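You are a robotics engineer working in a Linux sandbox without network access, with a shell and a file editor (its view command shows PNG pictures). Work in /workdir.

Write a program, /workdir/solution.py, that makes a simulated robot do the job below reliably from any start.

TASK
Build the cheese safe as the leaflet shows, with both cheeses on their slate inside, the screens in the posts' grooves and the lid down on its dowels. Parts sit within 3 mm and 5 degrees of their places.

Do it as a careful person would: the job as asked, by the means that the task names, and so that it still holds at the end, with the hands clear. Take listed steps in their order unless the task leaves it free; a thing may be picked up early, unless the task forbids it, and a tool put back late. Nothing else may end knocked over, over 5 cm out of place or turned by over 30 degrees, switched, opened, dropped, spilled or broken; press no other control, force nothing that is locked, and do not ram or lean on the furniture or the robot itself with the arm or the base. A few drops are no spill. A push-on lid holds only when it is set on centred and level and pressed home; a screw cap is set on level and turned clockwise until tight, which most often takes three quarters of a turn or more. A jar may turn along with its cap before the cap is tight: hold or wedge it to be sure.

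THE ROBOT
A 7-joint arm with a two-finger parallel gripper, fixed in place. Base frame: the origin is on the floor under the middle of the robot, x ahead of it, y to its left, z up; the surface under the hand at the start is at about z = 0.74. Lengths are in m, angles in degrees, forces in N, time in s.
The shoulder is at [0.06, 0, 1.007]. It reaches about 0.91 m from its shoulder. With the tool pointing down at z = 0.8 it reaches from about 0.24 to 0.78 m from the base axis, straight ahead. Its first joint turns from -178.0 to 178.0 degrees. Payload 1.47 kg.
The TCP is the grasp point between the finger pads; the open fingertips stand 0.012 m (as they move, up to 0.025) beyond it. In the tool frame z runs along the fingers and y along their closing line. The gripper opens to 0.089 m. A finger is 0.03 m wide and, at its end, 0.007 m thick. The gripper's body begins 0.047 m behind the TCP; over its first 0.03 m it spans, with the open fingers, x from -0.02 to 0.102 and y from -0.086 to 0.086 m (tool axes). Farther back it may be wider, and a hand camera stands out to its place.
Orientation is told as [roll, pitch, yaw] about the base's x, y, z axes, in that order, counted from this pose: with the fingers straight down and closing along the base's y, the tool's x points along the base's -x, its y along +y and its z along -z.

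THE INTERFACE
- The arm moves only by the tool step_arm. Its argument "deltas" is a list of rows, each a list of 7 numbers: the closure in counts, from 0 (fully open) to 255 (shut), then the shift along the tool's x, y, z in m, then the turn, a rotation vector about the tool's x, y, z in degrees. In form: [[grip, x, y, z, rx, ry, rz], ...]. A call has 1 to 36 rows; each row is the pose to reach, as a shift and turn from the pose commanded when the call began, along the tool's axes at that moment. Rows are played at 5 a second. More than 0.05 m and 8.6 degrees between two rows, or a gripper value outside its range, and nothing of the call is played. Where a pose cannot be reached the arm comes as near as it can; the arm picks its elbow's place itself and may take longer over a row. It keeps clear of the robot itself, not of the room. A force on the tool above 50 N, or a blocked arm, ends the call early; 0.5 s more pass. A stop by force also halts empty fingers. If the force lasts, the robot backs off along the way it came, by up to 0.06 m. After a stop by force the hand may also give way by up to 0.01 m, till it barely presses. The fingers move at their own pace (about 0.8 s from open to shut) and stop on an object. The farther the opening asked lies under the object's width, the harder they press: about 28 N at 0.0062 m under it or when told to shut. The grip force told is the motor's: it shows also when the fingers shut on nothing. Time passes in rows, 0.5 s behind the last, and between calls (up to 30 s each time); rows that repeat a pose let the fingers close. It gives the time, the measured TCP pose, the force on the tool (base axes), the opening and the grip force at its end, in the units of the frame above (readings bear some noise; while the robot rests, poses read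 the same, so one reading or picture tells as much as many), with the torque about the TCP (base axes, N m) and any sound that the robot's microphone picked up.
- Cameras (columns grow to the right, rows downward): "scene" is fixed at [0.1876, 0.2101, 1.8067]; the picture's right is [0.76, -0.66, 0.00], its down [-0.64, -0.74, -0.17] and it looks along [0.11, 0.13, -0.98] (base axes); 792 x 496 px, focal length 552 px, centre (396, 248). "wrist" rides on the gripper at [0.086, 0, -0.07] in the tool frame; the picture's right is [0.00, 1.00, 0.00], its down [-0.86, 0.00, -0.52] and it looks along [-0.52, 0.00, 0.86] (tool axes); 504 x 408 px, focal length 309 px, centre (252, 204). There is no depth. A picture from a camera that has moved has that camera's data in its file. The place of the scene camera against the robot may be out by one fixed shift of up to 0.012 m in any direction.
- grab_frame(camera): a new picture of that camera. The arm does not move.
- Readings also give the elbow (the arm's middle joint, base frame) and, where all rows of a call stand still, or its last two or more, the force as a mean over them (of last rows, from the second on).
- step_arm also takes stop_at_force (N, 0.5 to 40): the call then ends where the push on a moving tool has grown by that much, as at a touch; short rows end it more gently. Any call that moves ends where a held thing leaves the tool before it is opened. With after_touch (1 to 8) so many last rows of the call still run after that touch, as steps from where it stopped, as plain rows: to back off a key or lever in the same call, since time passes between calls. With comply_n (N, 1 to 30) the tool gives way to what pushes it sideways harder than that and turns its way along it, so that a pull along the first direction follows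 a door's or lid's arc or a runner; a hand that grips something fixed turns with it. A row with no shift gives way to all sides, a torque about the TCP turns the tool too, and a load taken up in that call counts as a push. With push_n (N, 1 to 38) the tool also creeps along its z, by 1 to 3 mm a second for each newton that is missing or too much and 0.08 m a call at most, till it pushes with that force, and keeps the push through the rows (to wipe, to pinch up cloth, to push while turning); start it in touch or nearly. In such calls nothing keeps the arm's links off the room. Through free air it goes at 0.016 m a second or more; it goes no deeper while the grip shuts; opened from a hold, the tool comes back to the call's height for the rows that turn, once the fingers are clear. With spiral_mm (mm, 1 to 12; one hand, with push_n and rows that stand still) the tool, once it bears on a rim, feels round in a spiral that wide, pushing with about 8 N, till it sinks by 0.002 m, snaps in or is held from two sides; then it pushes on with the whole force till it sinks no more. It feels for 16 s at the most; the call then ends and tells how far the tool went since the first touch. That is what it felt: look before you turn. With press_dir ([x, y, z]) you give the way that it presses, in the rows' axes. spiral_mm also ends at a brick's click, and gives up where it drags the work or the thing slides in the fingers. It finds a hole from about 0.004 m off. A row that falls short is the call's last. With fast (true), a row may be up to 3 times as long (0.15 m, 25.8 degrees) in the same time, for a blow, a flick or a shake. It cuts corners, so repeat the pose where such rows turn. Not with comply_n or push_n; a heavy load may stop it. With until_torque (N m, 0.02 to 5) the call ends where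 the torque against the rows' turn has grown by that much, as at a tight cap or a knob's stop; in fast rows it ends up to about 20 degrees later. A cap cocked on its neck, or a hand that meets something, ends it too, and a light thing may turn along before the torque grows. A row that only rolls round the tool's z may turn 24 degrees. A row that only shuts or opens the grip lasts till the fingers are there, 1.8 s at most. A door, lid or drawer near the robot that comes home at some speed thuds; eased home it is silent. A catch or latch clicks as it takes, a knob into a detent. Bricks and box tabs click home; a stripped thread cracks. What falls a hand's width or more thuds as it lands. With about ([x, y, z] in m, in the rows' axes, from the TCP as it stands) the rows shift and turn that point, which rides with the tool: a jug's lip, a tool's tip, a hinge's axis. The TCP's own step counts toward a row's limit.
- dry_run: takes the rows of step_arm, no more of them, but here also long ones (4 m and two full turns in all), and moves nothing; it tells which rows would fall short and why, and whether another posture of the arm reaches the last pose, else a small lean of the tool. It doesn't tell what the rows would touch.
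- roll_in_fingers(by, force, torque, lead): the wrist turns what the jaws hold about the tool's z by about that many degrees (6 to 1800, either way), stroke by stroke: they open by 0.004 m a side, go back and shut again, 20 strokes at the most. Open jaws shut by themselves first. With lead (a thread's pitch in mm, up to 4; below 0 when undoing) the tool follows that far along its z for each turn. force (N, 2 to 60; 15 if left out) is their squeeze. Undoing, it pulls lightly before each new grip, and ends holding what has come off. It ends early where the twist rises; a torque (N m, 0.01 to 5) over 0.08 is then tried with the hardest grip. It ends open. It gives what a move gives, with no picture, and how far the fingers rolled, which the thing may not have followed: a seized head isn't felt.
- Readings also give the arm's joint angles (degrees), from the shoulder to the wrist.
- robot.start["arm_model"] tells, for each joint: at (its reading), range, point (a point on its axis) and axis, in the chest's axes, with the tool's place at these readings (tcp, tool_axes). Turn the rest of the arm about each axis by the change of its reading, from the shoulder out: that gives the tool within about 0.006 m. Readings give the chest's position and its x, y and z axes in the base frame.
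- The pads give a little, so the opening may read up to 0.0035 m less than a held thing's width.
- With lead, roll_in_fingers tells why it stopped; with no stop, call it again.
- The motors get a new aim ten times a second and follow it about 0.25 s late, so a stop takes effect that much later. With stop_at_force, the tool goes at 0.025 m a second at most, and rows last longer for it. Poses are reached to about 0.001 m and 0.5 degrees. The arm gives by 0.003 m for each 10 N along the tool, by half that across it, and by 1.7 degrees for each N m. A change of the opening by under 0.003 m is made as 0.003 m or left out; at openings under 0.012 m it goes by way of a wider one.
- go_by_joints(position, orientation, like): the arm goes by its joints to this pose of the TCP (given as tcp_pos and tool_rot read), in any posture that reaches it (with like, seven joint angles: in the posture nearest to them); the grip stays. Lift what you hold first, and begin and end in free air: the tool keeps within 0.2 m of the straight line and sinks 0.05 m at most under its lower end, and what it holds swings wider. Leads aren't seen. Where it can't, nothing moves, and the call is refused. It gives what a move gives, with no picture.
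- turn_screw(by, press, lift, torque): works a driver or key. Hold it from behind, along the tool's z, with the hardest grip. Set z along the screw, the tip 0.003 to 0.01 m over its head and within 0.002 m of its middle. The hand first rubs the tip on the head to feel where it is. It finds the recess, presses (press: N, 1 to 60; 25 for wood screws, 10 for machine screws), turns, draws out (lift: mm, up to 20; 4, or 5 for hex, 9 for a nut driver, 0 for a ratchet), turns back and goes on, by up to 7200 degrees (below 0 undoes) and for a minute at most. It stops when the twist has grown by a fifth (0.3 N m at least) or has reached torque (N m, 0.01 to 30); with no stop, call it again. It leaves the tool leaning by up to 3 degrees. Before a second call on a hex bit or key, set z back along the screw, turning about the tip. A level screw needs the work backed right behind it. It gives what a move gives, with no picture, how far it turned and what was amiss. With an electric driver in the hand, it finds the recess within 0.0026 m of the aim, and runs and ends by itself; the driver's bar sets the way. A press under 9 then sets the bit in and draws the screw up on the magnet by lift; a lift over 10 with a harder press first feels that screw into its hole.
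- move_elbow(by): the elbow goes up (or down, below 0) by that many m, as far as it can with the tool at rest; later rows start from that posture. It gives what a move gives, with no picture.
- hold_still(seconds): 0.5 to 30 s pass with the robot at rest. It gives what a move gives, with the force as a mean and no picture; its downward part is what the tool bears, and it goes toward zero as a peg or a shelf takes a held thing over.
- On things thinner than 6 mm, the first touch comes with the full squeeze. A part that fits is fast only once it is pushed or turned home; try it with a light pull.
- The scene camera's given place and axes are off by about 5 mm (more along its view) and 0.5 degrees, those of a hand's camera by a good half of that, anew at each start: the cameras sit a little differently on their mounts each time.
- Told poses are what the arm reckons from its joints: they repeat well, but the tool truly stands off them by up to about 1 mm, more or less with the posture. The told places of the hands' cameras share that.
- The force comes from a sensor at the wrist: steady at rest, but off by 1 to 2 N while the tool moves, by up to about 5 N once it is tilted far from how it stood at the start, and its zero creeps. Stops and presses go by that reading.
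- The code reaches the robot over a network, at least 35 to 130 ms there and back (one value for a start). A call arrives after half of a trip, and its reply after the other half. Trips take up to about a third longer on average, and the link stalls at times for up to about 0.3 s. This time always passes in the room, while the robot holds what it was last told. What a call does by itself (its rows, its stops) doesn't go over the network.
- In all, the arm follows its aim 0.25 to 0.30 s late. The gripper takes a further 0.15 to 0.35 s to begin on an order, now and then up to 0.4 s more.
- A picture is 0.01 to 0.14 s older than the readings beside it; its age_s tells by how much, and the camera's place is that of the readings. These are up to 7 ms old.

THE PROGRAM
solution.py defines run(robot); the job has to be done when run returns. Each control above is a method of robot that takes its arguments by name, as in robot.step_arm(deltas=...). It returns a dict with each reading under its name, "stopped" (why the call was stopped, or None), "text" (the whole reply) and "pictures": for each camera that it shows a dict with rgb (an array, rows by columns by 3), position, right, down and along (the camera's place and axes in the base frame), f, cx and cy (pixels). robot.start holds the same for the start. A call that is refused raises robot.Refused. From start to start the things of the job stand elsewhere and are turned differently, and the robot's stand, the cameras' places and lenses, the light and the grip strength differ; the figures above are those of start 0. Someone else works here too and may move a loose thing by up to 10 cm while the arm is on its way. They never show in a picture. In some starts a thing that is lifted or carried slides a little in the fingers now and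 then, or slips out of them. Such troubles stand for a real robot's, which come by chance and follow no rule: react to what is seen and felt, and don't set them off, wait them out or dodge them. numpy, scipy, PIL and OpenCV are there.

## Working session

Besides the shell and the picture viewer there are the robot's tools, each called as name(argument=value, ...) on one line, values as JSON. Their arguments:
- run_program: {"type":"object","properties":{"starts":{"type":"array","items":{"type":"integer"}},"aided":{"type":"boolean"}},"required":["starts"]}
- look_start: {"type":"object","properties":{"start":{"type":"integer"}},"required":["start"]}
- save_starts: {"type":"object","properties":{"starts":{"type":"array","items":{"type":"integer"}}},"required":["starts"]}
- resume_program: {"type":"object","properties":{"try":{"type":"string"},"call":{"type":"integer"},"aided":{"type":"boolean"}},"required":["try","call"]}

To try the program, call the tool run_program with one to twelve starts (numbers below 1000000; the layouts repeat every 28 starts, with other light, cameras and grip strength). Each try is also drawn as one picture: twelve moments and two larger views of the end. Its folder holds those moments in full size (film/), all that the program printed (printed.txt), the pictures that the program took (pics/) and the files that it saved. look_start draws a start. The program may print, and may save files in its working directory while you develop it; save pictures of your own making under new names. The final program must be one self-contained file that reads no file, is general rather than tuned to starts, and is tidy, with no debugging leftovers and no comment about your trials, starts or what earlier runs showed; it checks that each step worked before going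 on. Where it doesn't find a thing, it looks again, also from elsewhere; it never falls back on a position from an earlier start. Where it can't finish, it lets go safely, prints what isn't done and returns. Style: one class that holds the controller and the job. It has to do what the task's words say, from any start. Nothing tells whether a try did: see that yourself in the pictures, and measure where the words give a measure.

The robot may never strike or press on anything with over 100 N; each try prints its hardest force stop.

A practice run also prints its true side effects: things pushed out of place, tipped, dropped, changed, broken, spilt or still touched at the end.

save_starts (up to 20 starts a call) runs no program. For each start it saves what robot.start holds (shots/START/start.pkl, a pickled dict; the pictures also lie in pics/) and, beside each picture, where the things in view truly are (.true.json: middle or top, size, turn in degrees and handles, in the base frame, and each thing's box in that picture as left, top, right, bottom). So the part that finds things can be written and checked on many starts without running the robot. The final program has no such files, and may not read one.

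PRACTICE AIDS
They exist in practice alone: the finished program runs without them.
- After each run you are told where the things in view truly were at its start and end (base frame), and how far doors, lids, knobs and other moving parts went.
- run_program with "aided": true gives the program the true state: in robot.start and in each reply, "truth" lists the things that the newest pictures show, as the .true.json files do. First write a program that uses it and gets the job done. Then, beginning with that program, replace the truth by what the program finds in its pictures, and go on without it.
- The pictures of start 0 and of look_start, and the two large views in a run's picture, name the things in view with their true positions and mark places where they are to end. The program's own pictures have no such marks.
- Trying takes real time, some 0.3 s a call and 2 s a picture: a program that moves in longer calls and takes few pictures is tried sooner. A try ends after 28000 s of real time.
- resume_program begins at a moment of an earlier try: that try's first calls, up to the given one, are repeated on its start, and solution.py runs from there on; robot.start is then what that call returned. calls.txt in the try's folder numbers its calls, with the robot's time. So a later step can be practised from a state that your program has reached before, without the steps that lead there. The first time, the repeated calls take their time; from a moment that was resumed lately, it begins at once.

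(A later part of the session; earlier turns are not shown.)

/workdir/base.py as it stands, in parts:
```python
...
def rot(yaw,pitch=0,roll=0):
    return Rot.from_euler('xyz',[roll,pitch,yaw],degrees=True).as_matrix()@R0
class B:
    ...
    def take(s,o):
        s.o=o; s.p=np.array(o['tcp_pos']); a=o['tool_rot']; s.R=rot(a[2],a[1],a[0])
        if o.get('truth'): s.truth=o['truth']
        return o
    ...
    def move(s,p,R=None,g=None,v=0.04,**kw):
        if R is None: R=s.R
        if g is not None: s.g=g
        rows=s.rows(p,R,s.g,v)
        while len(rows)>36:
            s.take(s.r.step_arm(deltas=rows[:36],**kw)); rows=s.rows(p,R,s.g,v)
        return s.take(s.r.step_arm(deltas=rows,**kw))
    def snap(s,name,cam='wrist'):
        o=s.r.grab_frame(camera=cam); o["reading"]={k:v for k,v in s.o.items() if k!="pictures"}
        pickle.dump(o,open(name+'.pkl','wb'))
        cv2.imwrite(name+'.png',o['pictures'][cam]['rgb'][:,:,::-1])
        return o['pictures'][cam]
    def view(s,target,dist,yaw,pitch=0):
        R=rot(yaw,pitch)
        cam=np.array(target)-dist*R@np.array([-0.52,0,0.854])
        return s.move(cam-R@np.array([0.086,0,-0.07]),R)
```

View /workdir/v/a.jpg

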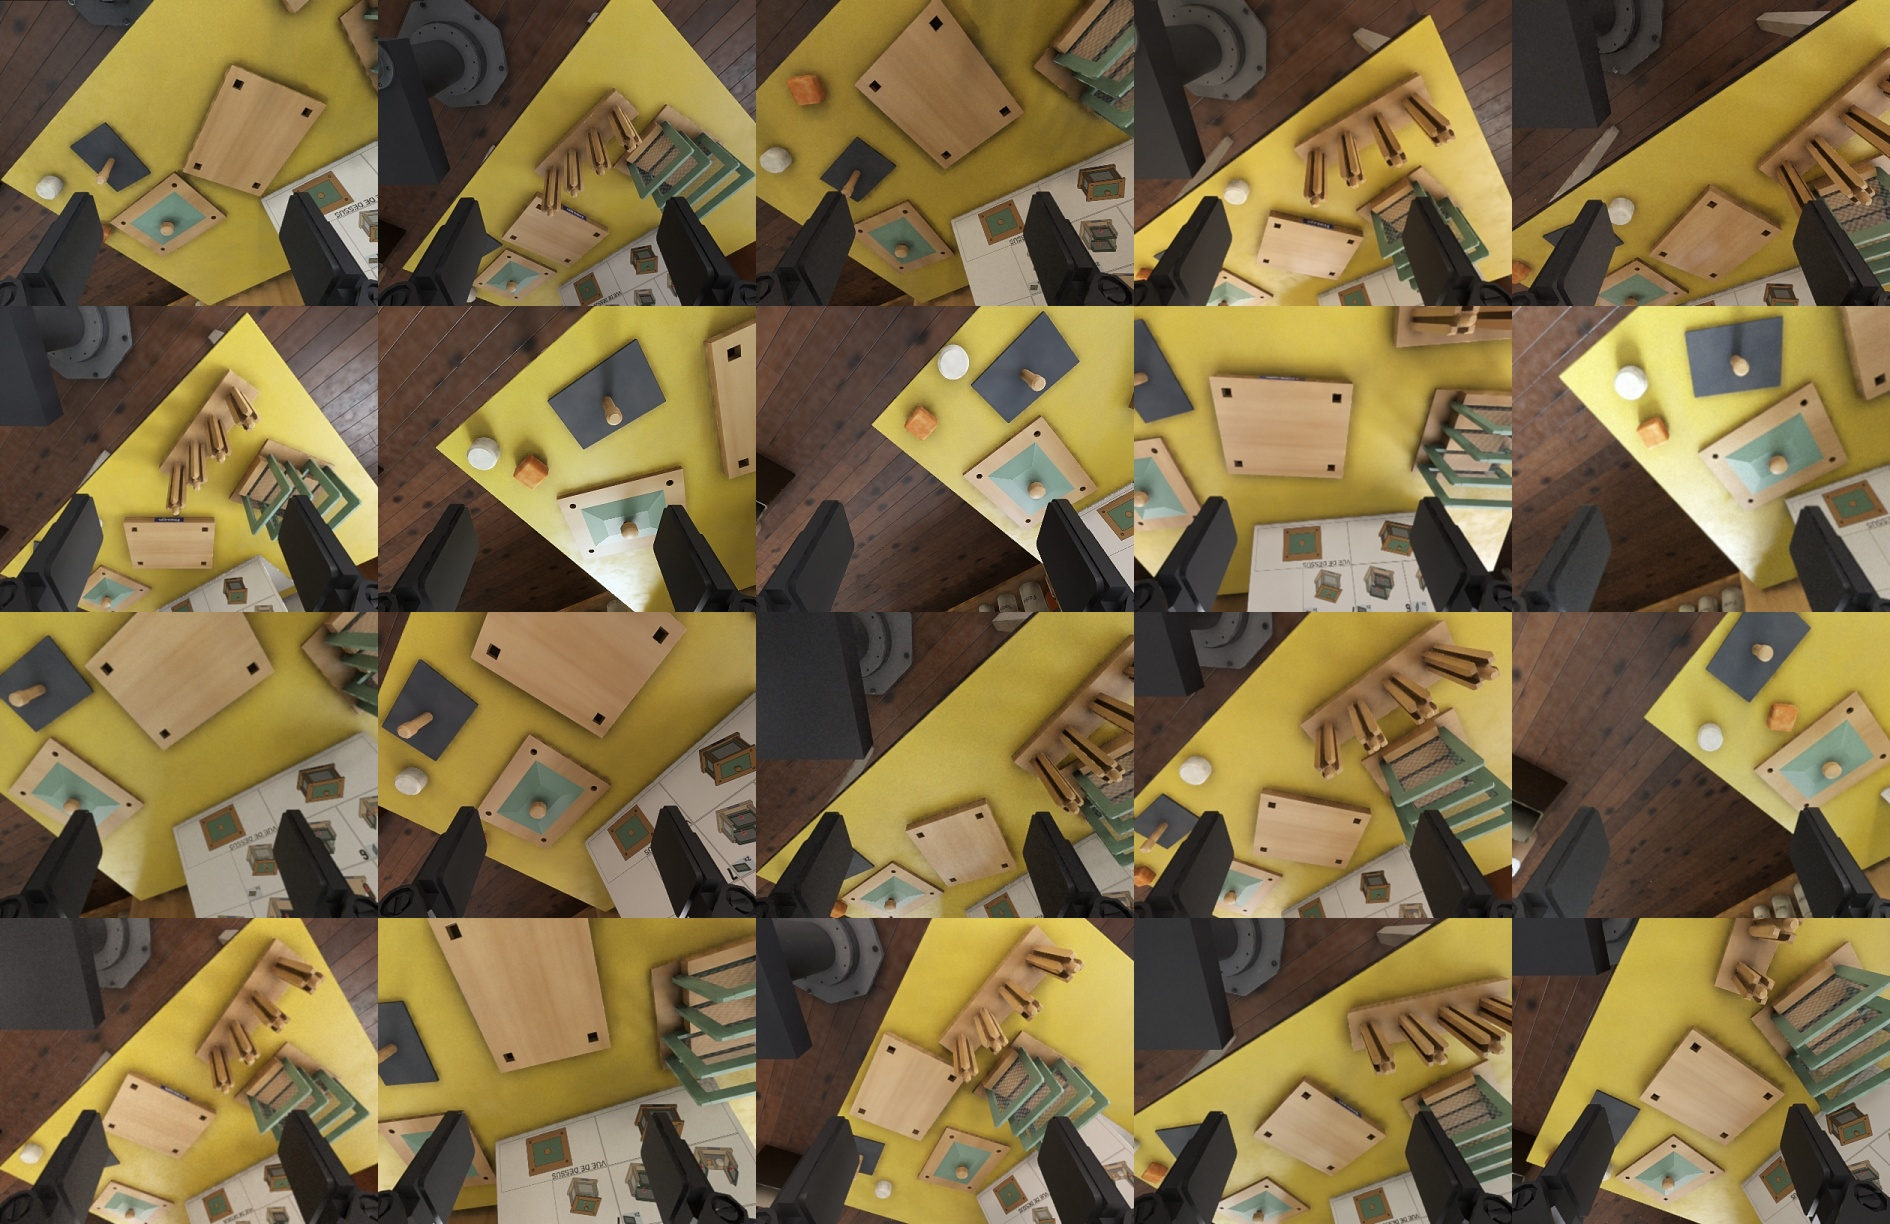

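```bash
cd /workdir; cat > fitlib.py <<'E'
import pickle,glob,numpy as np,cv2
from base import rot
from scipy.spatial.transform import Rotation as Rot
from scipy.optimize import least_squares
from scipy.ndimage import map_coordinates
np.set_printoptions(precision=4,suppress=True,linewidth=150)
def load(f):
    o=pickle.load(open(f,'rb')); w=list(o['pictures'].values())[0]
    C=np.c_[w['right'],w['down'],w['along']]; u,s,vt=np.linalg.svd(C); C=u@vt
    return dict(C=C,t=np.array(w['position']),f=w['f'],cx=w['cx'],cy=w['cy'],rgb=w['rgb'],im=w['rgb'].astype(np.float32),rd=o.get('reading'),name=f)
def proj(v,P,c):
    C=v['C']@Rot.from_rotvec(c[:3]).as_matrix(); t=v['t']+v['C']@c[3:6]
    q=(P-t)@C; xy=q[:,:2]/q[:,2:]
    f=v['f']*(1+(c[6] if len(c)>6 else 0))
    if len(c)>7: xy=xy*(1+c[7]*(xy**2).sum(1,keepdims=True))
    return xy*f+[v['cx']-.5,v['cy']-.5]
def poly(pts,step=0.003,closed=True,margin=0.001):
    pts=np.array(pts,float);P=[];T=[]
    for i in range(len(pts) if closed else len(pts)-1):
        a,b=pts[i],pts[(i+1)%len(pts)];L=np.linalg.norm(b-a);t=(b-a)/L
        n=step if step>=1 else max(2,int(L/step))
        for s in np.linspace(margin,L-margin,n):P.append(a+s*t);T.append(t)
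    return np.array(P),np.array(T)
def rect(a,b,z,x=0,y=0): return [(x-a,y-b,z),(x+a,y-b,z),(x+a,y+b,z),(x-a,y+b,z)]
def search(v,uv,n,r):
    s=np.arange(-r-1,r+1.01,0.5); xy=uv[:,None]+n[:,None]*s[None,:,None]
    pr=np.stack([map_coordinates(v['im'][...,k],[xy[...,1],xy[...,0]],order=1,mode='nearest') for k in range(3)],-1)
    g=np.linalg.norm(pr[:,2:]-pr[:,:-2],axis=2); s=s[1:-1]
    k=np.clip(g.argmax(1),1,len(s)-2);i=np.arange(len(g))
    a,b,c=g[i,k-1],g[i,k],g[i,k+1]
    return s[k]+0.5*np.clip(0.5*(a-c)/np.minimum(a-2*b+c,-1e-6),-1,1),b
def fmask(uv):
    x=np.abs(uv[:,0]-252);y=uv[:,1]
    return (x<248)&(y>3)&(y<404)&~((x>105)&(y>250))
def fit(views,model,x0,cal0,free_cal,radii=(8,4,2,2),show=None,mask=fmask):
    x=np.array(x0,float);cal=np.array(cal0,float);nx=len(x)
    for r in radii:
        obs=[]
        P,T=model(x)
        for v in views:
            uv=proj(v,P,cal);d=proj(v,P+T*1e-4,cal)-uv;n=np.c_[-d[:,1],d[:,0]];n/=np.linalg.norm(n,axis=1,keepdims=True)
            s,g=search(v,uv,n,r);ok=mask(uv)&(g>8)
            obs.append((ok,(uv+n*s[:,None])[ok],n[ok]))
        def res(z):
            c=cal.copy();c[free_cal]=z[nx:];P,_=model(z[:nx])
            return np.concatenate([((proj(v,P[ok],c)-q)*n).sum(1) for v,(ok,q,n) in zip(views,obs)])
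        o=least_squares(res,np.r_[x,cal[free_cal]],loss='cauchy',f_scale=max(.3,r/6),x_scale='jac')
        x=o.x[:nx];cal[free_cal]=o.x[nx:]
    print('med res',np.median(np.abs(o.fun)),len(o.fun))
    if show: draw(views,model(x)[0],cal,show)
    return x,cal,obs
def draw(views,P,cal,name,sc=4,cols=2):
    ims=[]
    for v in views:
        uv=proj(v,P,cal);lo=np.clip(uv.min(0)-8,0,[480,380]).astype(int);hi=np.clip(uv.max(0)+8,20,[504,408]).astype(int)
        s=min(900/(hi-lo).max(),12)
        im=cv2.resize(v['rgb'][lo[1]:hi[1],lo[0]:hi[0],::-1],None,fx=s,fy=s,interpolation=cv2.INTER_CUBIC)
        for p in (uv-lo+.5)*s-.5: cv2.circle(im,(int(round(p[0])),int(round(p[1]))),1,(255,0,255),-1)
        ims.append(im)
    h=max(i.shape[0] for i in ims); w=max(i.shape[1] for i in ims)
    ims=[cv2.copyMakeBorder(i,0,h-i.shape[0],0,w-i.shape[1],0) for i in ims]
    while len(ims)%cols: ims.append(ims[0]*0)
    cv2.imwrite(name,np.vstack([np.hstack(ims[i:i+cols]) for i in range(0,len(ims),cols)]))
def place(x,PT):
    R=Rot.from_euler('z',x[2],degrees=True).as_matrix()
    P=np.vstack([p[0] for p in PT]);T=np.vstack([p[1] for p in PT])
    return P@R.T+[x[0],x[1],0],T@R.T
E
cat > m2.py <<'E'
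from fitlib import *
V=[load(f) for f in sorted(glob.glob('runs/006_start11/B0*.pkl'))]
def model(x):
    z=x[3];PT=[poly(rect(.108,.088,z),25)]
    for i in(-1,1):
        for j in(-1,1):PT.append(poly(rect(x[6],x[6],z,i*x[4],j*x[5]),6,margin=.002))
    return place(x,PT)
x0=[.351,.339,-123,.76,.084,.064,.007]
x,c,obs=fit(V,model,x0,np.zeros(8),[0,1,2,3,4,5],radii=(8,6,4,3,2,2,1.5))
print(x,c*1000)
x1,c1,obs=fit(V,model,x,c,[0,1,2,3,4,5,6,7],radii=(2,1.5))
print(x1,c1*1000)
for v in V:
    y,_,_=fit([v],lambda y:model(np.r_[y,x[4:]]),x[:4],c,[],radii=(2,1.5)); print((y-x[:4])*[1000,1000,1,1000])
draw(V[1:5],model(x)[0],c,'v/a.jpg')
np.save('cal11.npy',c)
E
python3 m2.py
```

```text
med res 0.176448422687792 1863
[   0.3513    0.3392 -122.6911    0.7593    0.0851    0.0651    0.0073] [ 1.8425 -1.1839  3.2054 -0.0436 -0.1045 -5.7724  0.      0.    ]
med res 0.16600307437711082 1862
[   0.3513    0.3392 -122.6825    0.7594    0.0851    0.0651    0.0073] [ 1.8974 -1.1023  3.0599 -0.0682 -0.088  -5.0132 -2.8393 -2.454 ]
med res 0.13897504807105915 196
[-0.0112 -0.2224  0.0065  0.1629]
med res 0.10723630260000533 193
[-0.1195  0.0239  0.0152 -0.06  ]
med res 0.11634152384393312 175
[ 0.1549 -0.0482 -0.0216  0.0719]
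med res 0.1456911863324301 170
[-0.0079 -0.127  -0.0352  0.026 ]
med res 0.1404438009828341 188
[ 0.0713  0.0047  0.0871 -0.157 ]
med res 0.08589719799448668 190
[-0.2072 -0.018  -0.0218 -0.1073]
med res 0.09790660405156862 195
[ 0.2825  0.1062 -0.0097 -0.2244]
med res 0.1325946943856692 186
[-0.1156  0.4356  0.0314  0.2565]
med res 0.14300670854676092 189
[ 0.1336  0.0023 -0.0176 -0.0851]
med res 0.10786201225248312 186
[ 0.0148  0.0215  0.0291 -0.031 ]
```

View /workdir/v/a.jpg

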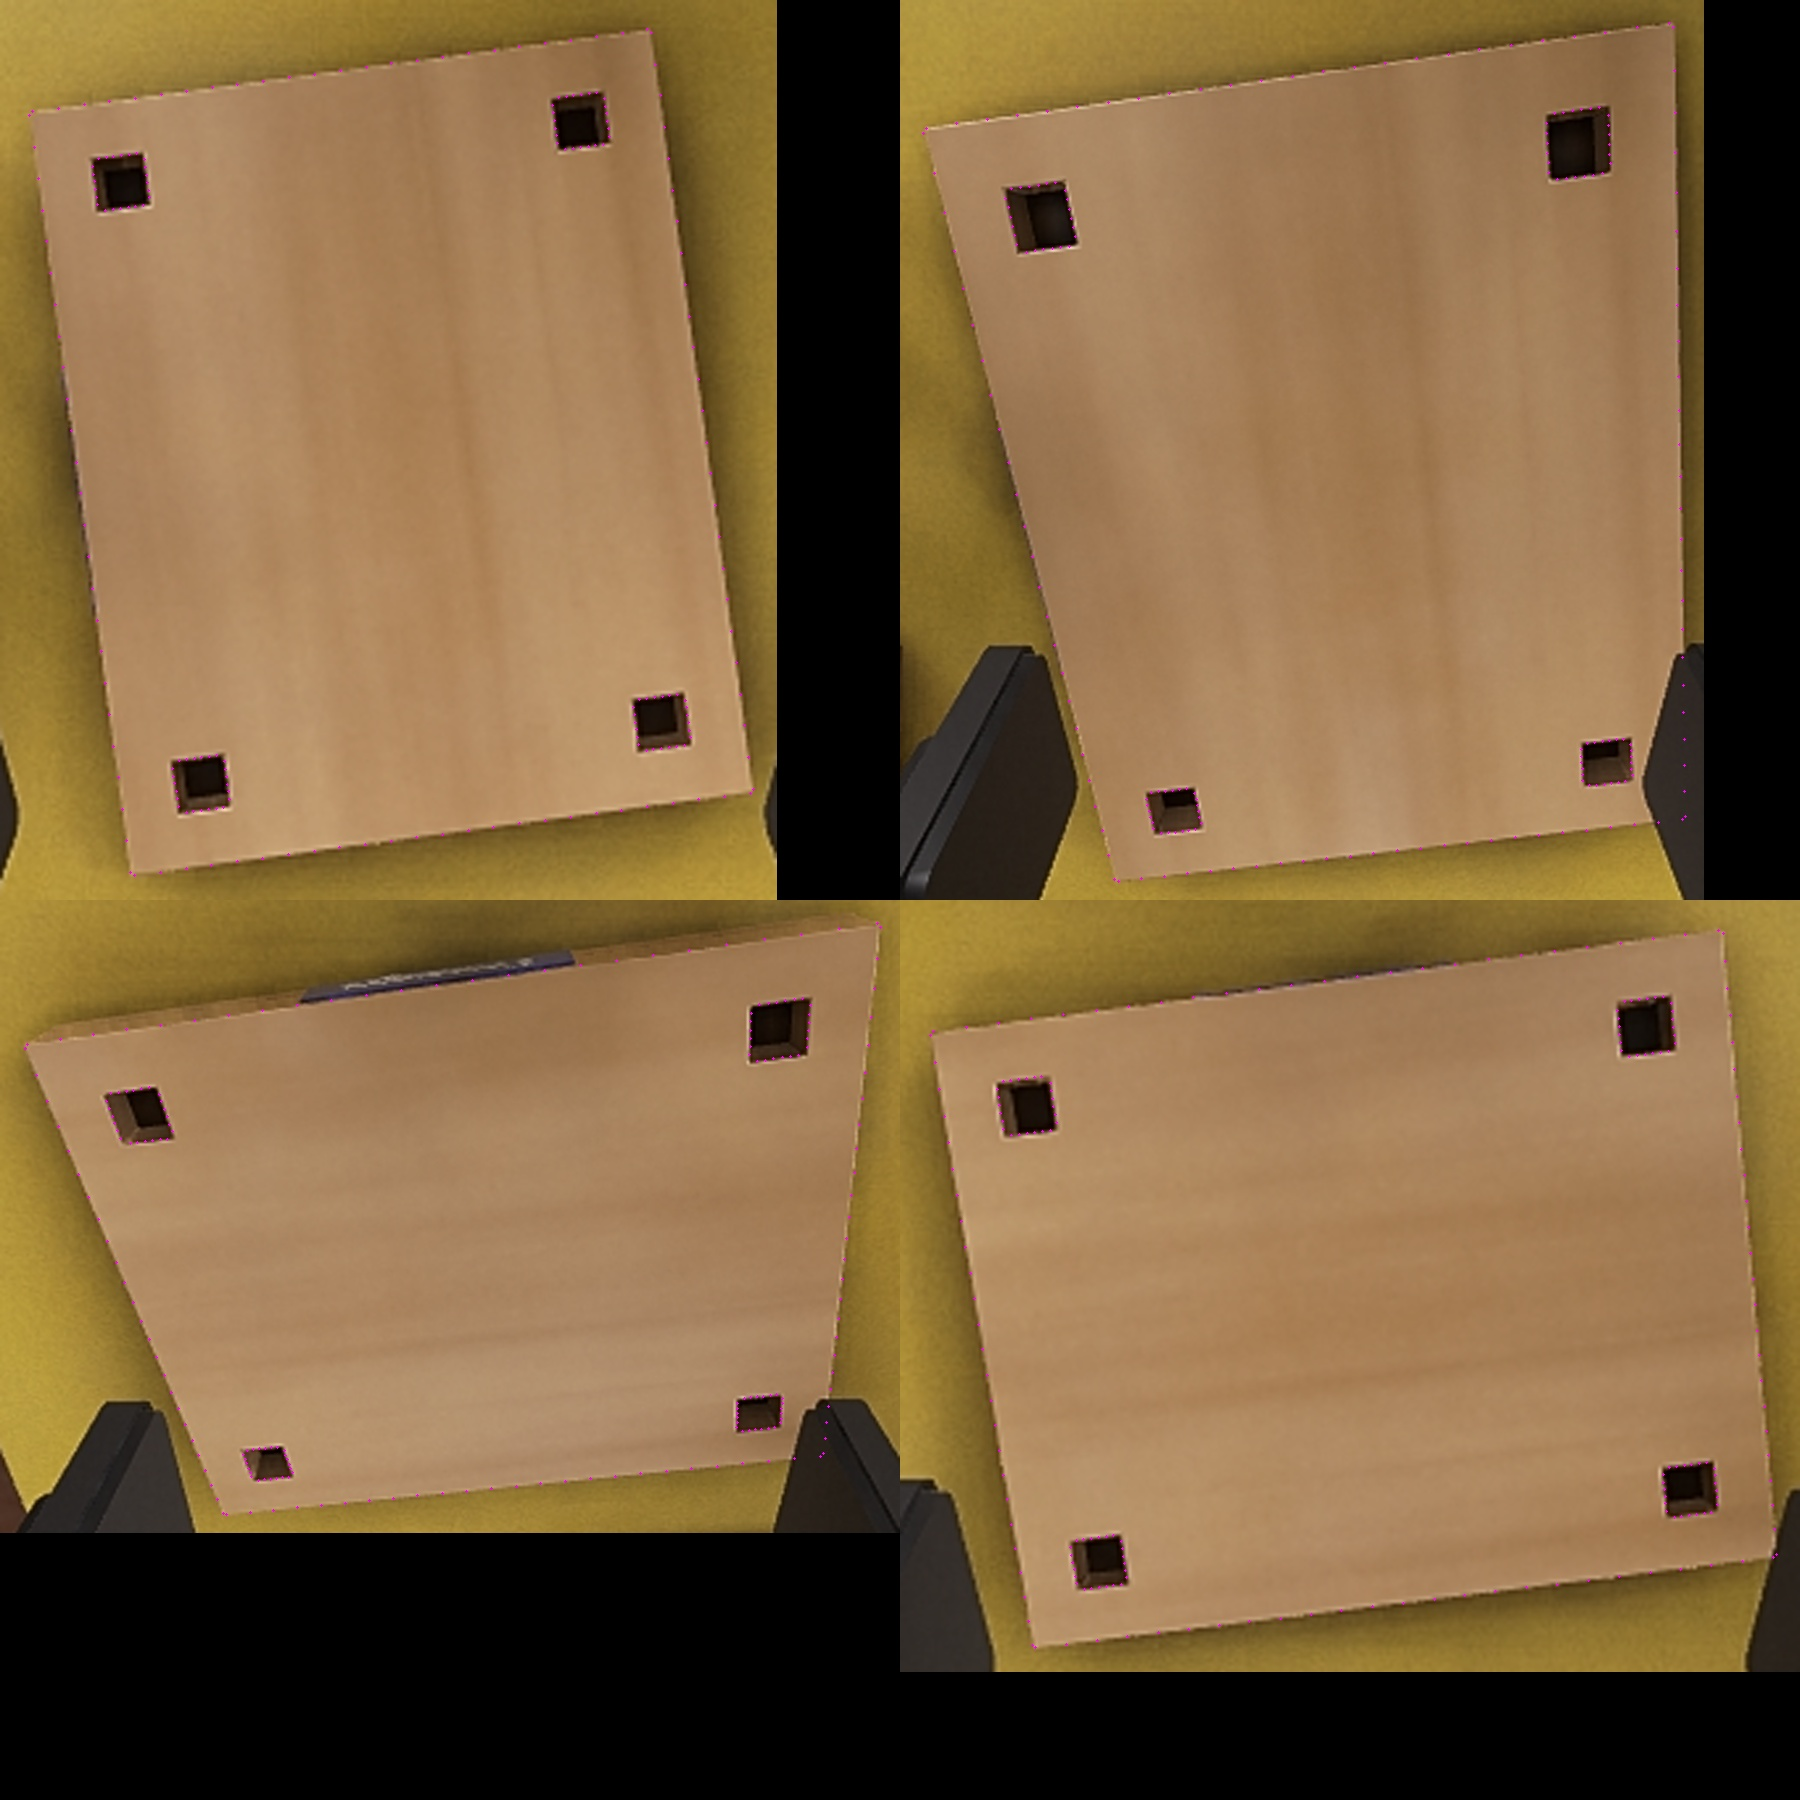

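```bash
cd /workdir; cat > m3.py <<'E'
from fitlib import *
def dlt(P,uv):
    A=[]
    for p,(u,v) in zip(P,uv):
        h=np.r_[np.array(p)/100,1];A+= [np.r_[h,0*h,-u/1000*h],np.r_[0*h,h,-v/1000*h]]
    M=np.linalg.svd(np.array(A))[2][-1].reshape(3,4)
    return lambda p:(lambda q:q[:2]/q[2]*1000)(M@np.r_[np.array(p)/100,1])
D=[((-108,-88,20),(82,903)),((108,-88,20),(901,1138)),((108,88,20),(1229,710)),((-108,-88,0),(88,968)),((108,-88,0),(898,1203)),((108,88,0),(1222,775)),
((-85,-65,147.5),(196,443)),((-85,65,147.5),(431,88)),((85,65,147.5),(1114,302)),((85,-65,147.5),(864,650))]
f=dlt(*zip(*D))
for p,uv in D: print(f(p)-uv)
def solve(uv,fix):
    def mk(z):
        z=list(z);return [z.pop(0) if a is None else a for a in fix]
    return np.array(mk(least_squares(lambda z:f(mk(z))-uv,[0,0]).x))
print('slate',solve((305,830),(None,None,25)),solve((999,747),(None,None,25)),'stem',solve((651,571),(None,0,None)))
print('round',solve((502,521),(None,0,None)))
print('sq',solve((761,549),(None,21,None)),solve((921,598),(None,21,None)),solve((683,654),(None,-21,None)))
print('arrows',solve((503,738),(None,0,None)),solve((796,830),(None,0,None)))
im=cv2.imread('runs/005_start11/L4.png')[::-1,::-1]
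c=im[155:290,145:265]
cv2.imwrite('v/a.png',cv2.resize((c*1.4).clip(0,255).astype('uint8'),None,fx=10,fy=10,interpolation=cv2.INTER_CUBIC))
im=cv2.imread('runs/006_start11/L09.png')
c=im[288:408,160:310]
cv2.imwrite('v/b.png',cv2.resize((c*1.4).clip(0,255).astype('uint8'),None,fx=10,fy=10,interpolation=cv2.INTER_CUBIC))
E
python3 m3.py
```

```text
[1.727  0.4056]
[-1.0759  2.4286]
[-1.7414 -0.8063]
[-1.1735 -0.569 ]
[ 0.3793 -1.3546]
[1.7555 0.1696]
[-0.4749  1.0381]
[-0.2742 -0.7936]
[0.2144 1.728 ]
[ 0.67  -2.235]
slate [-68.5825 -47.0069  25.    ] [67.6824 48.1555 25.    ] stem [-0.3582  0.     90.5762]
round [-38.2814   0.      91.9148]
sq [17.8891 21.     87.3388] [59.0633 21.     87.3464] [ 17.7325 -21.      88.4386]
arrows [-38.6173   0.      27.4659] [37.7177  0.     26.0938]
```

View /workdir/v/b.png

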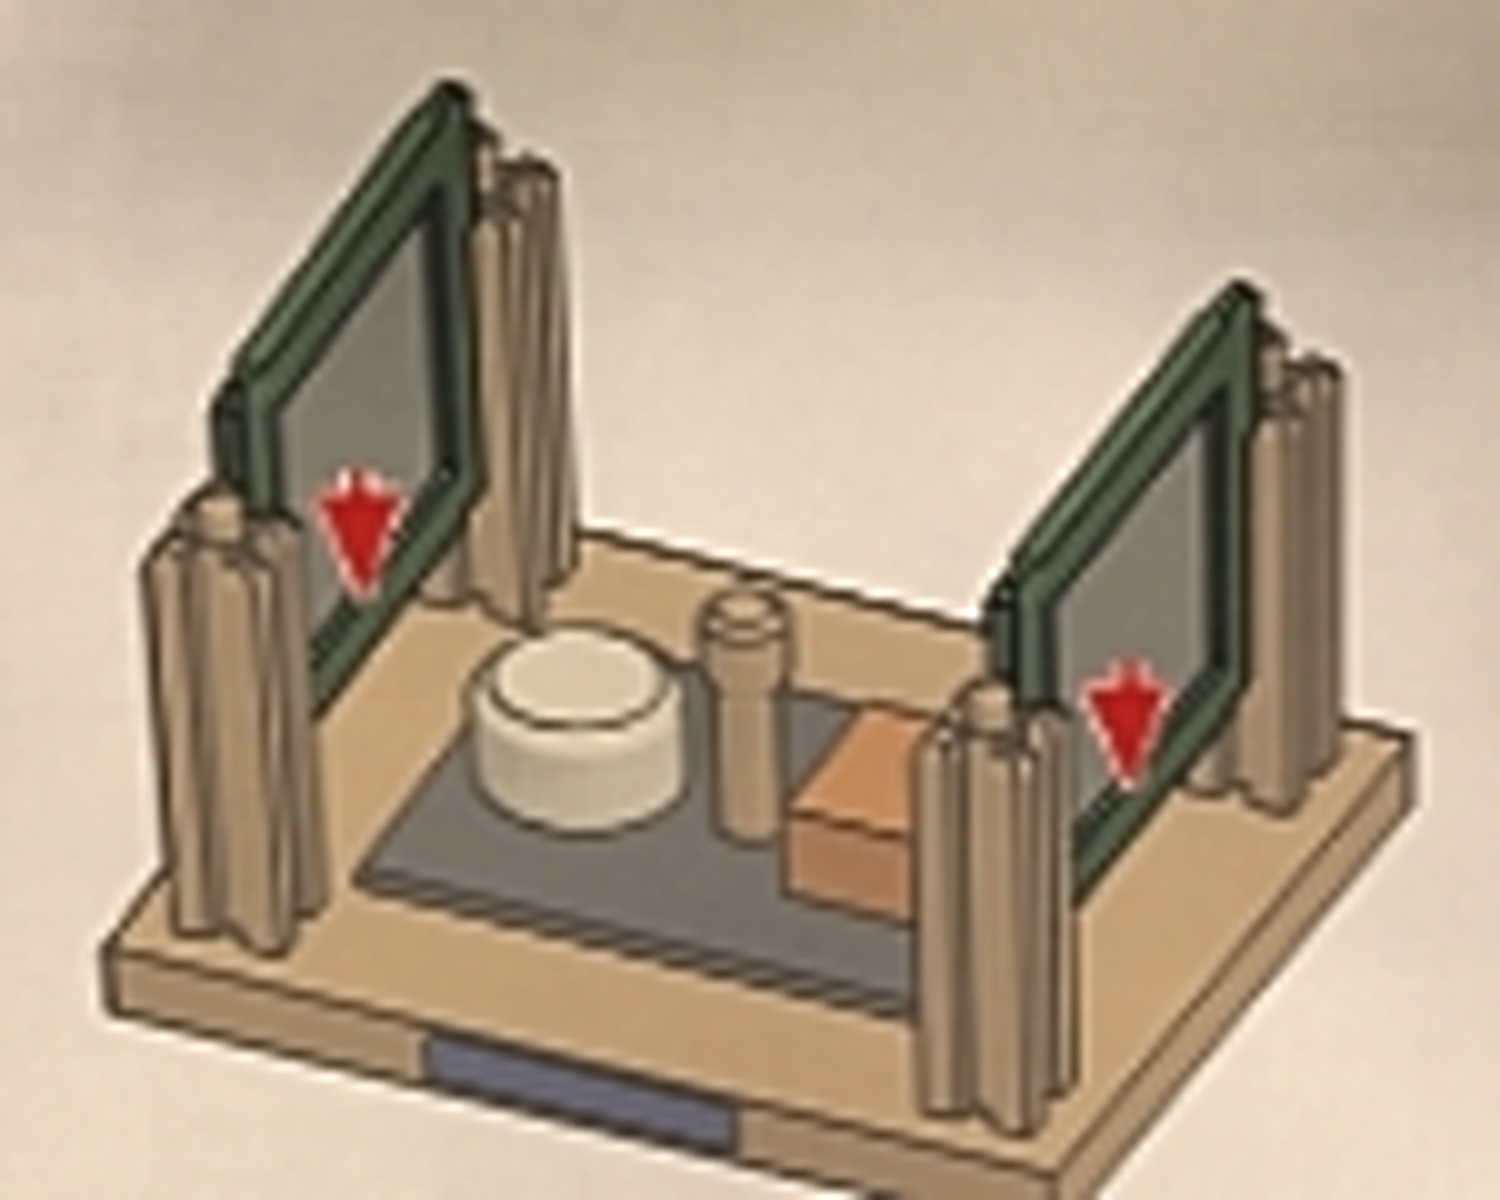

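```bash
cd /workdir; cat >> m3.py <<'E'
D=[((-108,-88,20),(105,950)),((108,-88,20),(1057,1175)),((108,88,20),(1415,737)),((-108,-88,0),(112,1013)),((108,88,0),(1412,802)),
((-85,-65,147.5),(220,497)),((85,-65,147.5),(990,692)),((0,0,91),(745,612)),((-68,-47,25),(358,872))]
f=dlt(*zip(*D))
print([np.round(f(p)-uv) for p,uv in D])
print('round',solve((578,675),(None,None,56)),'sq',solve((790,812),(None,None,51)),solve((872,708),(None,None,51)))
E
python3 m3.py | tail -2
cat > m4.py <<'E'
from fitlib import *
cal=np.load('cal11.npy')
def crop(f,box,s):
    im=cv2.imread(f)[box[1]:box[3],box[0]:box[2]]
    return cv2.resize(im,None,fx=s,fy=s,interpolation=cv2.INTER_CUBIC)
R='runs/005_start11/'
ims=[crop(R+'S1.png',(160,70,350,280),4.5),crop(R+'P4.png',(90,0,300,150),4.5),crop(R+'cheese_safe_lid.png',(130,60,380,300),3.8),crop(R+'cheese_slate.png',(170,130,340,340),4.5)]
h=max(i.shape[0] for i in ims); w=max(i.shape[1] for i in ims)
ims=[cv2.copyMakeBorder(i,0,h-i.shape[0],0,w-i.shape[1],0) for i in ims]
cv2.imwrite('v/a.jpg',np.vstack([np.hstack(ims[:2]),np.hstack(ims[2:])]))
E
python3 m4.py
```

```text
[array([ 1., -1.]), array([-0.,  0.]), array([-2., -0.]), array([-1., -0.]), array([2., 0.]), array([-0.,  0.]), array([1., 0.]), array([-1., -1.]), array([1., 1.])]
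round [-39.0127   2.8608  56.    ] sq [ 17.2138 -19.2963  51.    ] [17.8242 21.1388 51.    ]
```

View /workdir/v/a.jpg

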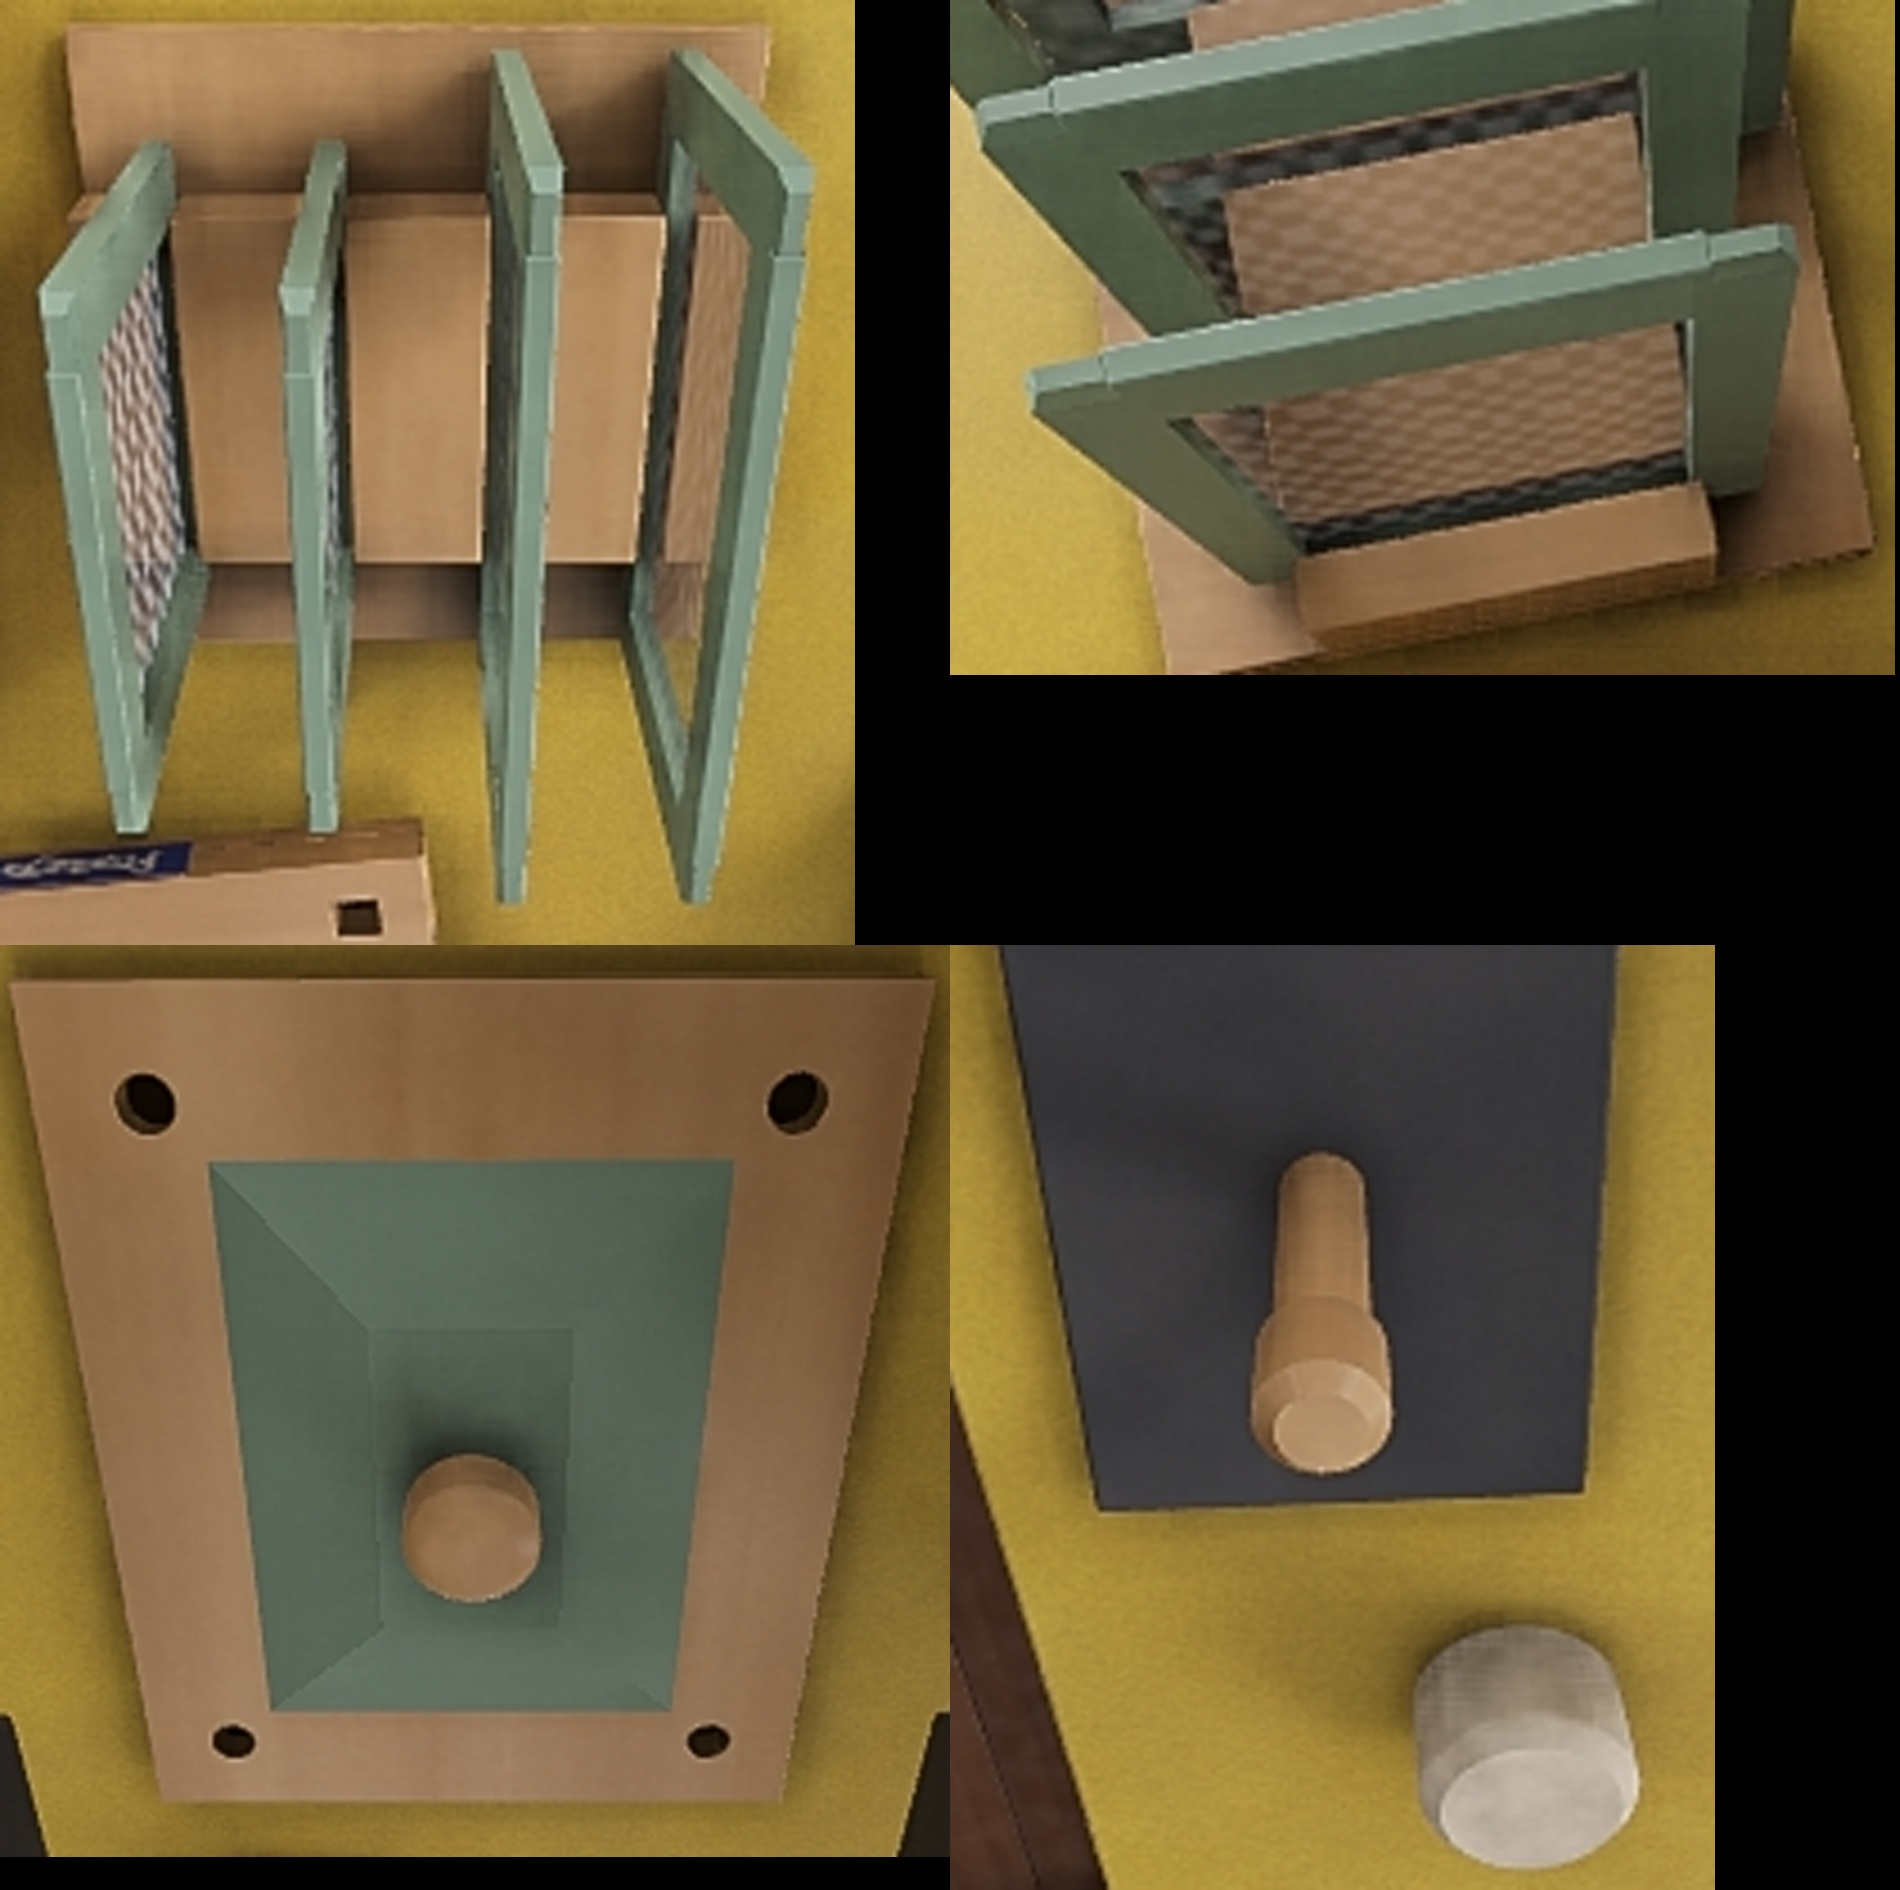

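```bash
cd /workdir; cat >> base.py <<'E'
    def go(s,p,yaw,g=None,pitch=0,v=0.04,fine=False,**kw):
        if g is not None: s.g=g
        cur=np.degrees(np.arctan2(-s.R[1,0],-s.R[0,0])); az=np.degrees(np.arctan2(s.p[1],s.p[0]-.06))
        cur=(cur-az)%360-360+az
        az2=np.degrees(np.arctan2(p[1],p[0]-.06)); yaw=(yaw-az2)%360-360+az2
        if abs(yaw-cur)>170: s.move((s.p+p)/2,rot((cur+yaw)/2,pitch))
        o=s.move(p,rot(yaw,pitch),v=v,**kw)
        if fine:
            for _ in range(2): o=s.move(p,rot(yaw,pitch))
        return o
    def say(s,t):
        o=s.o; print(t,'p',o['tcp_pos'],o['tool_rot'],'F',o['force'],'T',o['wrist_torque'],'open',o['opening'],o['gripper_force'],'|',o['stopped'],o.get('sound'),[k for k in o if k not in KN])
    def grip(s,g):
        s.g=g; return s.take(s.r.step_arm(deltas=[[g,0,0,0,0,0,0]]))
KN=['stopped', 'text', 't', 'tcp_pos', 'tool_rot', 'force', 'wrist_torque', 'opening', 'gripper_force', 'joint angles', 'elbow', "joints allow a turn about the tool's z of", 'chest position', 'chest axes', 'truth', 'pictures']
def cnt(w): return int(np.clip(round(255*(1-w/0.0889)),0,255))
E
cat base.py > solution.py; cat >> solution.py <<'E'
def run(robot):
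    b=B(robot)
    T=robot.start['truth']
    g=lambda n:[t for t in T if t['name']==n]
    for n,d in [('cheese safe lid',.24),('cheese slate',.2),('round cheese',.15),('square cheese',.15)]:
        c=np.array(g(n)[0]['centre'])
        b.go(np.r_[c[:2],1.0],-100)
        for k,(yy,pp) in enumerate([(-50,-15),(-130,-10),(-200,0)]):
            b.view(c,d+.03*(pp<0),yy,pp); b.snap(n.split()[-1][:2]+n[:2]+str(k))
        b.go(np.r_[b.p[:2],1.05],-100)
    by=-122.69; Bc=np.array([.3513,.3392,0]); Rb=Rot.from_euler('z',by,degrees=True).as_matrix()
    S=[Bc+Rb@[i*.085,j*.065,0] for i,j in[(-1,1),(-1,-1),(1,1),(1,-1)]]
    Z=lambda p,z:np.array([p[0],p[1],z])
    for k,(P,s) in enumerate(zip(g('grooved post')[::-1],S)):
        c=P['centre']; y=P['yaw']
        b.go(Z(c,1.04),y,g=cnt(.045)); b.go(Z(c,.93),y,fine=True); b.snap(f'p{k}a')
        b.go(Z(c,.86),y,stop_at_force=5); b.say('down'); b.go(Z(c,.86),y); b.snap(f'p{k}b')
        b.grip(255); b.say('grip'); b.snap(f'p{k}c')
        b.go(Z(c,.88),y,v=.005); b.say('lift')
        b.go(Z(c,1.02),y); b.say('up'); b.snap(f'p{k}d')
        if k==0:
            b.go(Z(c,1.1),y); b.go(np.array([.3,.3,1.25]),y,pitch=-0);b.go(np.array([.36,.3,1.45]),y,pitch=70); b.snap('tenon','scene'); b.go(np.array([.3,.3,1.2]),y)
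        yy=by+90
        b.go(Z(s,1.02),yy); b.go(Z(s,.878),yy,fine=True); b.say('over'); b.snap(f'p{k}e')
        b.go(Z(s,.855),yy,v=.002,stop_at_force=4); b.say('in'); b.snap(f'p{k}f')
        b.move(b.p-[0,0,.012],v=.002,stop_at_force=15); b.say('press')
        b.grip(cnt(.045)); b.say('open'); b.snap(f'p{k}g')
        b.go(Z(s,1.02),yy)
    b.view(Bc+[0,0,.8],.3,by); b.snap('posts')
E
```

```text
(no output)
```

run_program(starts=[11], aided=true)

```text
start 11: the program ran to its end; ended at 170 s after 135 calls; force stops 0; side effects: none; picture: runs/007_start11/film.png
truly, at the start (base frame, m): cheese safe base middle [0.351, 0.339, 0.75], turned -123.0 degrees; grooved post middle [0.061, 0.526, 0.818], turned -50.0 degrees; grooved post middle [0.098, 0.482, 0.818], turned -50.0 degrees; grooved post middle [0.135, 0.437, 0.818], turned -50.0 degrees; grooved post middle [0.173, 0.393, 0.818], turned -50.0 degrees; short screen middle [0.179, 0.526, 0.805], turned -39.0 degrees; short screen middle [0.204, 0.557, 0.805], turned -39.0 degrees; long screen middle [0.229, 0.588, 0.805], turned -39.0 degrees; long screen middle [0.254, 0.619, 0.805], turned -39.0 degrees; cheese slate middle [0.452, 0.112, 0.775], turned -43.0 degrees; round cheese middle [0.567, 0.05, 0.755], turned 64.0 degrees; square cheese middle [0.729, 0.131, 0.753], turned 78.0 degrees; cheese safe lid middle [0.62, 0.274, 0.762], turned -36.0 degrees; cheese safe leaflet middle [0.63, 0.567, 0.873], turned -37.0 degrees; screen holder middle [0.216, 0.572, 0.754], turned -39.0 degrees; post holder middle [0.117, 0.459, 0.75], turned -50.0 degrees
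truly, at the end (base frame, m): cheese safe base middle [0.351, 0.339, 0.75], turned -123.0 degrees; grooved post middle [0.251, 0.302, 0.818], turned -33.0 degrees; grooved post middle [0.36, 0.232, 0.818], turned -33.0 degrees; grooved post middle [0.097, 0.353, 0.76], turned 50.0 degrees; grooved post middle [0.452, 0.376, 0.818], turned -33.0 degrees; short screen middle [0.179, 0.526, 0.805], turned -39.0 degrees; short screen middle [0.204, 0.557, 0.805], turned -39.0 degrees; long screen middle [0.229, 0.588, 0.805], turned -39.0 degrees; long screen middle [0.254, 0.619, 0.805], turned -39.0 degrees; cheese slate middle [0.452, 0.112, 0.775], turned -43.0 degrees; round cheese middle [0.567, 0.05, 0.755], turned 64.0 degrees; square cheese middle [0.729, 0.131, 0.753], turned 78.0 degrees; cheese safe lid middle [0.62, 0.274, 0.762], turned -36.0 degrees; cheese safe leaflet middle [0.63, 0.567, 0.873], turned -37.0 degrees; screen holder middle [0.216, 0.572, 0.754], turned -39.0 degrees; post holder middle [0.117, 0.459, 0.75], turned -50.0 degrees
, 0.2, -0.1] T [-0.02, -0.04, 0.0] open 0.0241 27.5 | None None ['mean force']
lift p [0.0976, 0.4822, 0.8802] [0.1, 0.5, -49.7] F [-0.2, 0.2, -0.6] T [-0.02, -0.03, 0.01] open 0.0241 28.0 | None None []
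up p [0.0981, 0.4817, 1.0193] [-0.2, -0.1, -49.8] F [0.3, 0.0, -0.9] T [-0.02, 0.03, 0.01] open 0.0241 27.9 | None None []
over p [0.3601, 0.2325, 0.8788] [0.1, 0.3, -32.7] F [-0.2, 0.1, -0.5] T [-0.02, -0.04, 0.0] open 0.0241 28.1 | None None []
in p [0.3607, 0.2323, 0.8601] [0.1, 0.3, -32.7] F [-0.2, 0.0, 0.6] T [-0.03, -0.02, 0.0] open 0.0241 28.5 | stopped in row 12: the force on the tool changed by as much as was asked; the commanded pose now lies on the row's line, as far along as the tool got None ['stopped in row 12']
press p [0.3607, 0.2324, 0.8601] [0.0, 0.3, -32.7] F [-0.2, -0.2, 0.5] T [-0.01, 0.05, 0.0] open 0.0241 28.4 | stopped in row 6: the force on the tool changed by as much as was asked; the commanded pose now lies on the row's line, as far along as the tool got None ['stopped in row 6']
open p [0.3593, 0.232, 0.8602] [0.1, -0.2, -32.7] F [-0.1, 0.1, -0.1] T [-0.02, 0.0, 0.01] open 0.0451 0.1 | None None ['mean force']
down p [0.0606, 0.5255, 0.8594] [-0.3, 0.1, -49.8] F [-0.2, 0.2, -0.1] T [-0.03, -0.02, 0.01] open 0.0451 0.1 | None None []
grip p [0.0611, 0.5265, 0.8605] [-0.3, 0.1, -49.8] F [-0.4, 0.0, -0.2] T [-0.01, -0.04, 0.0] open 0.0241 28.3 | None None ['mean force']
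lift p [0.0606, 0.5257, 0.8798] [0.4, 0.0, -50.2] F [-0.7, -0.1, -0.6] T [0.03, -0.09, 0.0] open 0.0241 28.1 | None None []
up p [0.0616, 0.526, 1.0201] [-0.1, 0.0, -50.1] F [-0.3, 0.1, -0.4] T [-0.01, -0.04, 0.0] open 0.0241 27.6 | None None []
over p [0.2503, 0.3024, 0.8783] [0.2, 0.3, -32.6] F [-0.2, 0.0, -0.6] T [0.0, -0.02, 0.02] open 0.0241 28.1 | None None []
in p [0.2504, 0.3025, 0.8605] [0.0, -0.2, -32.6] F [-0.4, -0.5, 0.3] T [0.01, -0.04, 0.02] open 0.0241 27.6 | stopped in row 11: the force on the tool changed by as much as was asked; the commanded pose now lies on the row's line, as far along as the tool got None ['stopped in row 11']
press p [0.2511, 0.3034, 0.8605] [-0.2, -0.1, -32.5] F [-0.2, 0.1, -0.5] T [0.02, -0.04, 0.01] open 0.0241 27.5 | stopped in row 5: the force on the tool changed by as much as was asked; the commanded pose now lies on the row's line, as far along as the tool got None ['stopped in row 5']
open p [0.2507, 0.3029, 0.8606] [-0.2, -0.1, -32.5] F [-0.3, 0.1, -0.3] T [-0.02, -0.04, 0.0] open 0.0451 0.0 | None None ['mean force']
```

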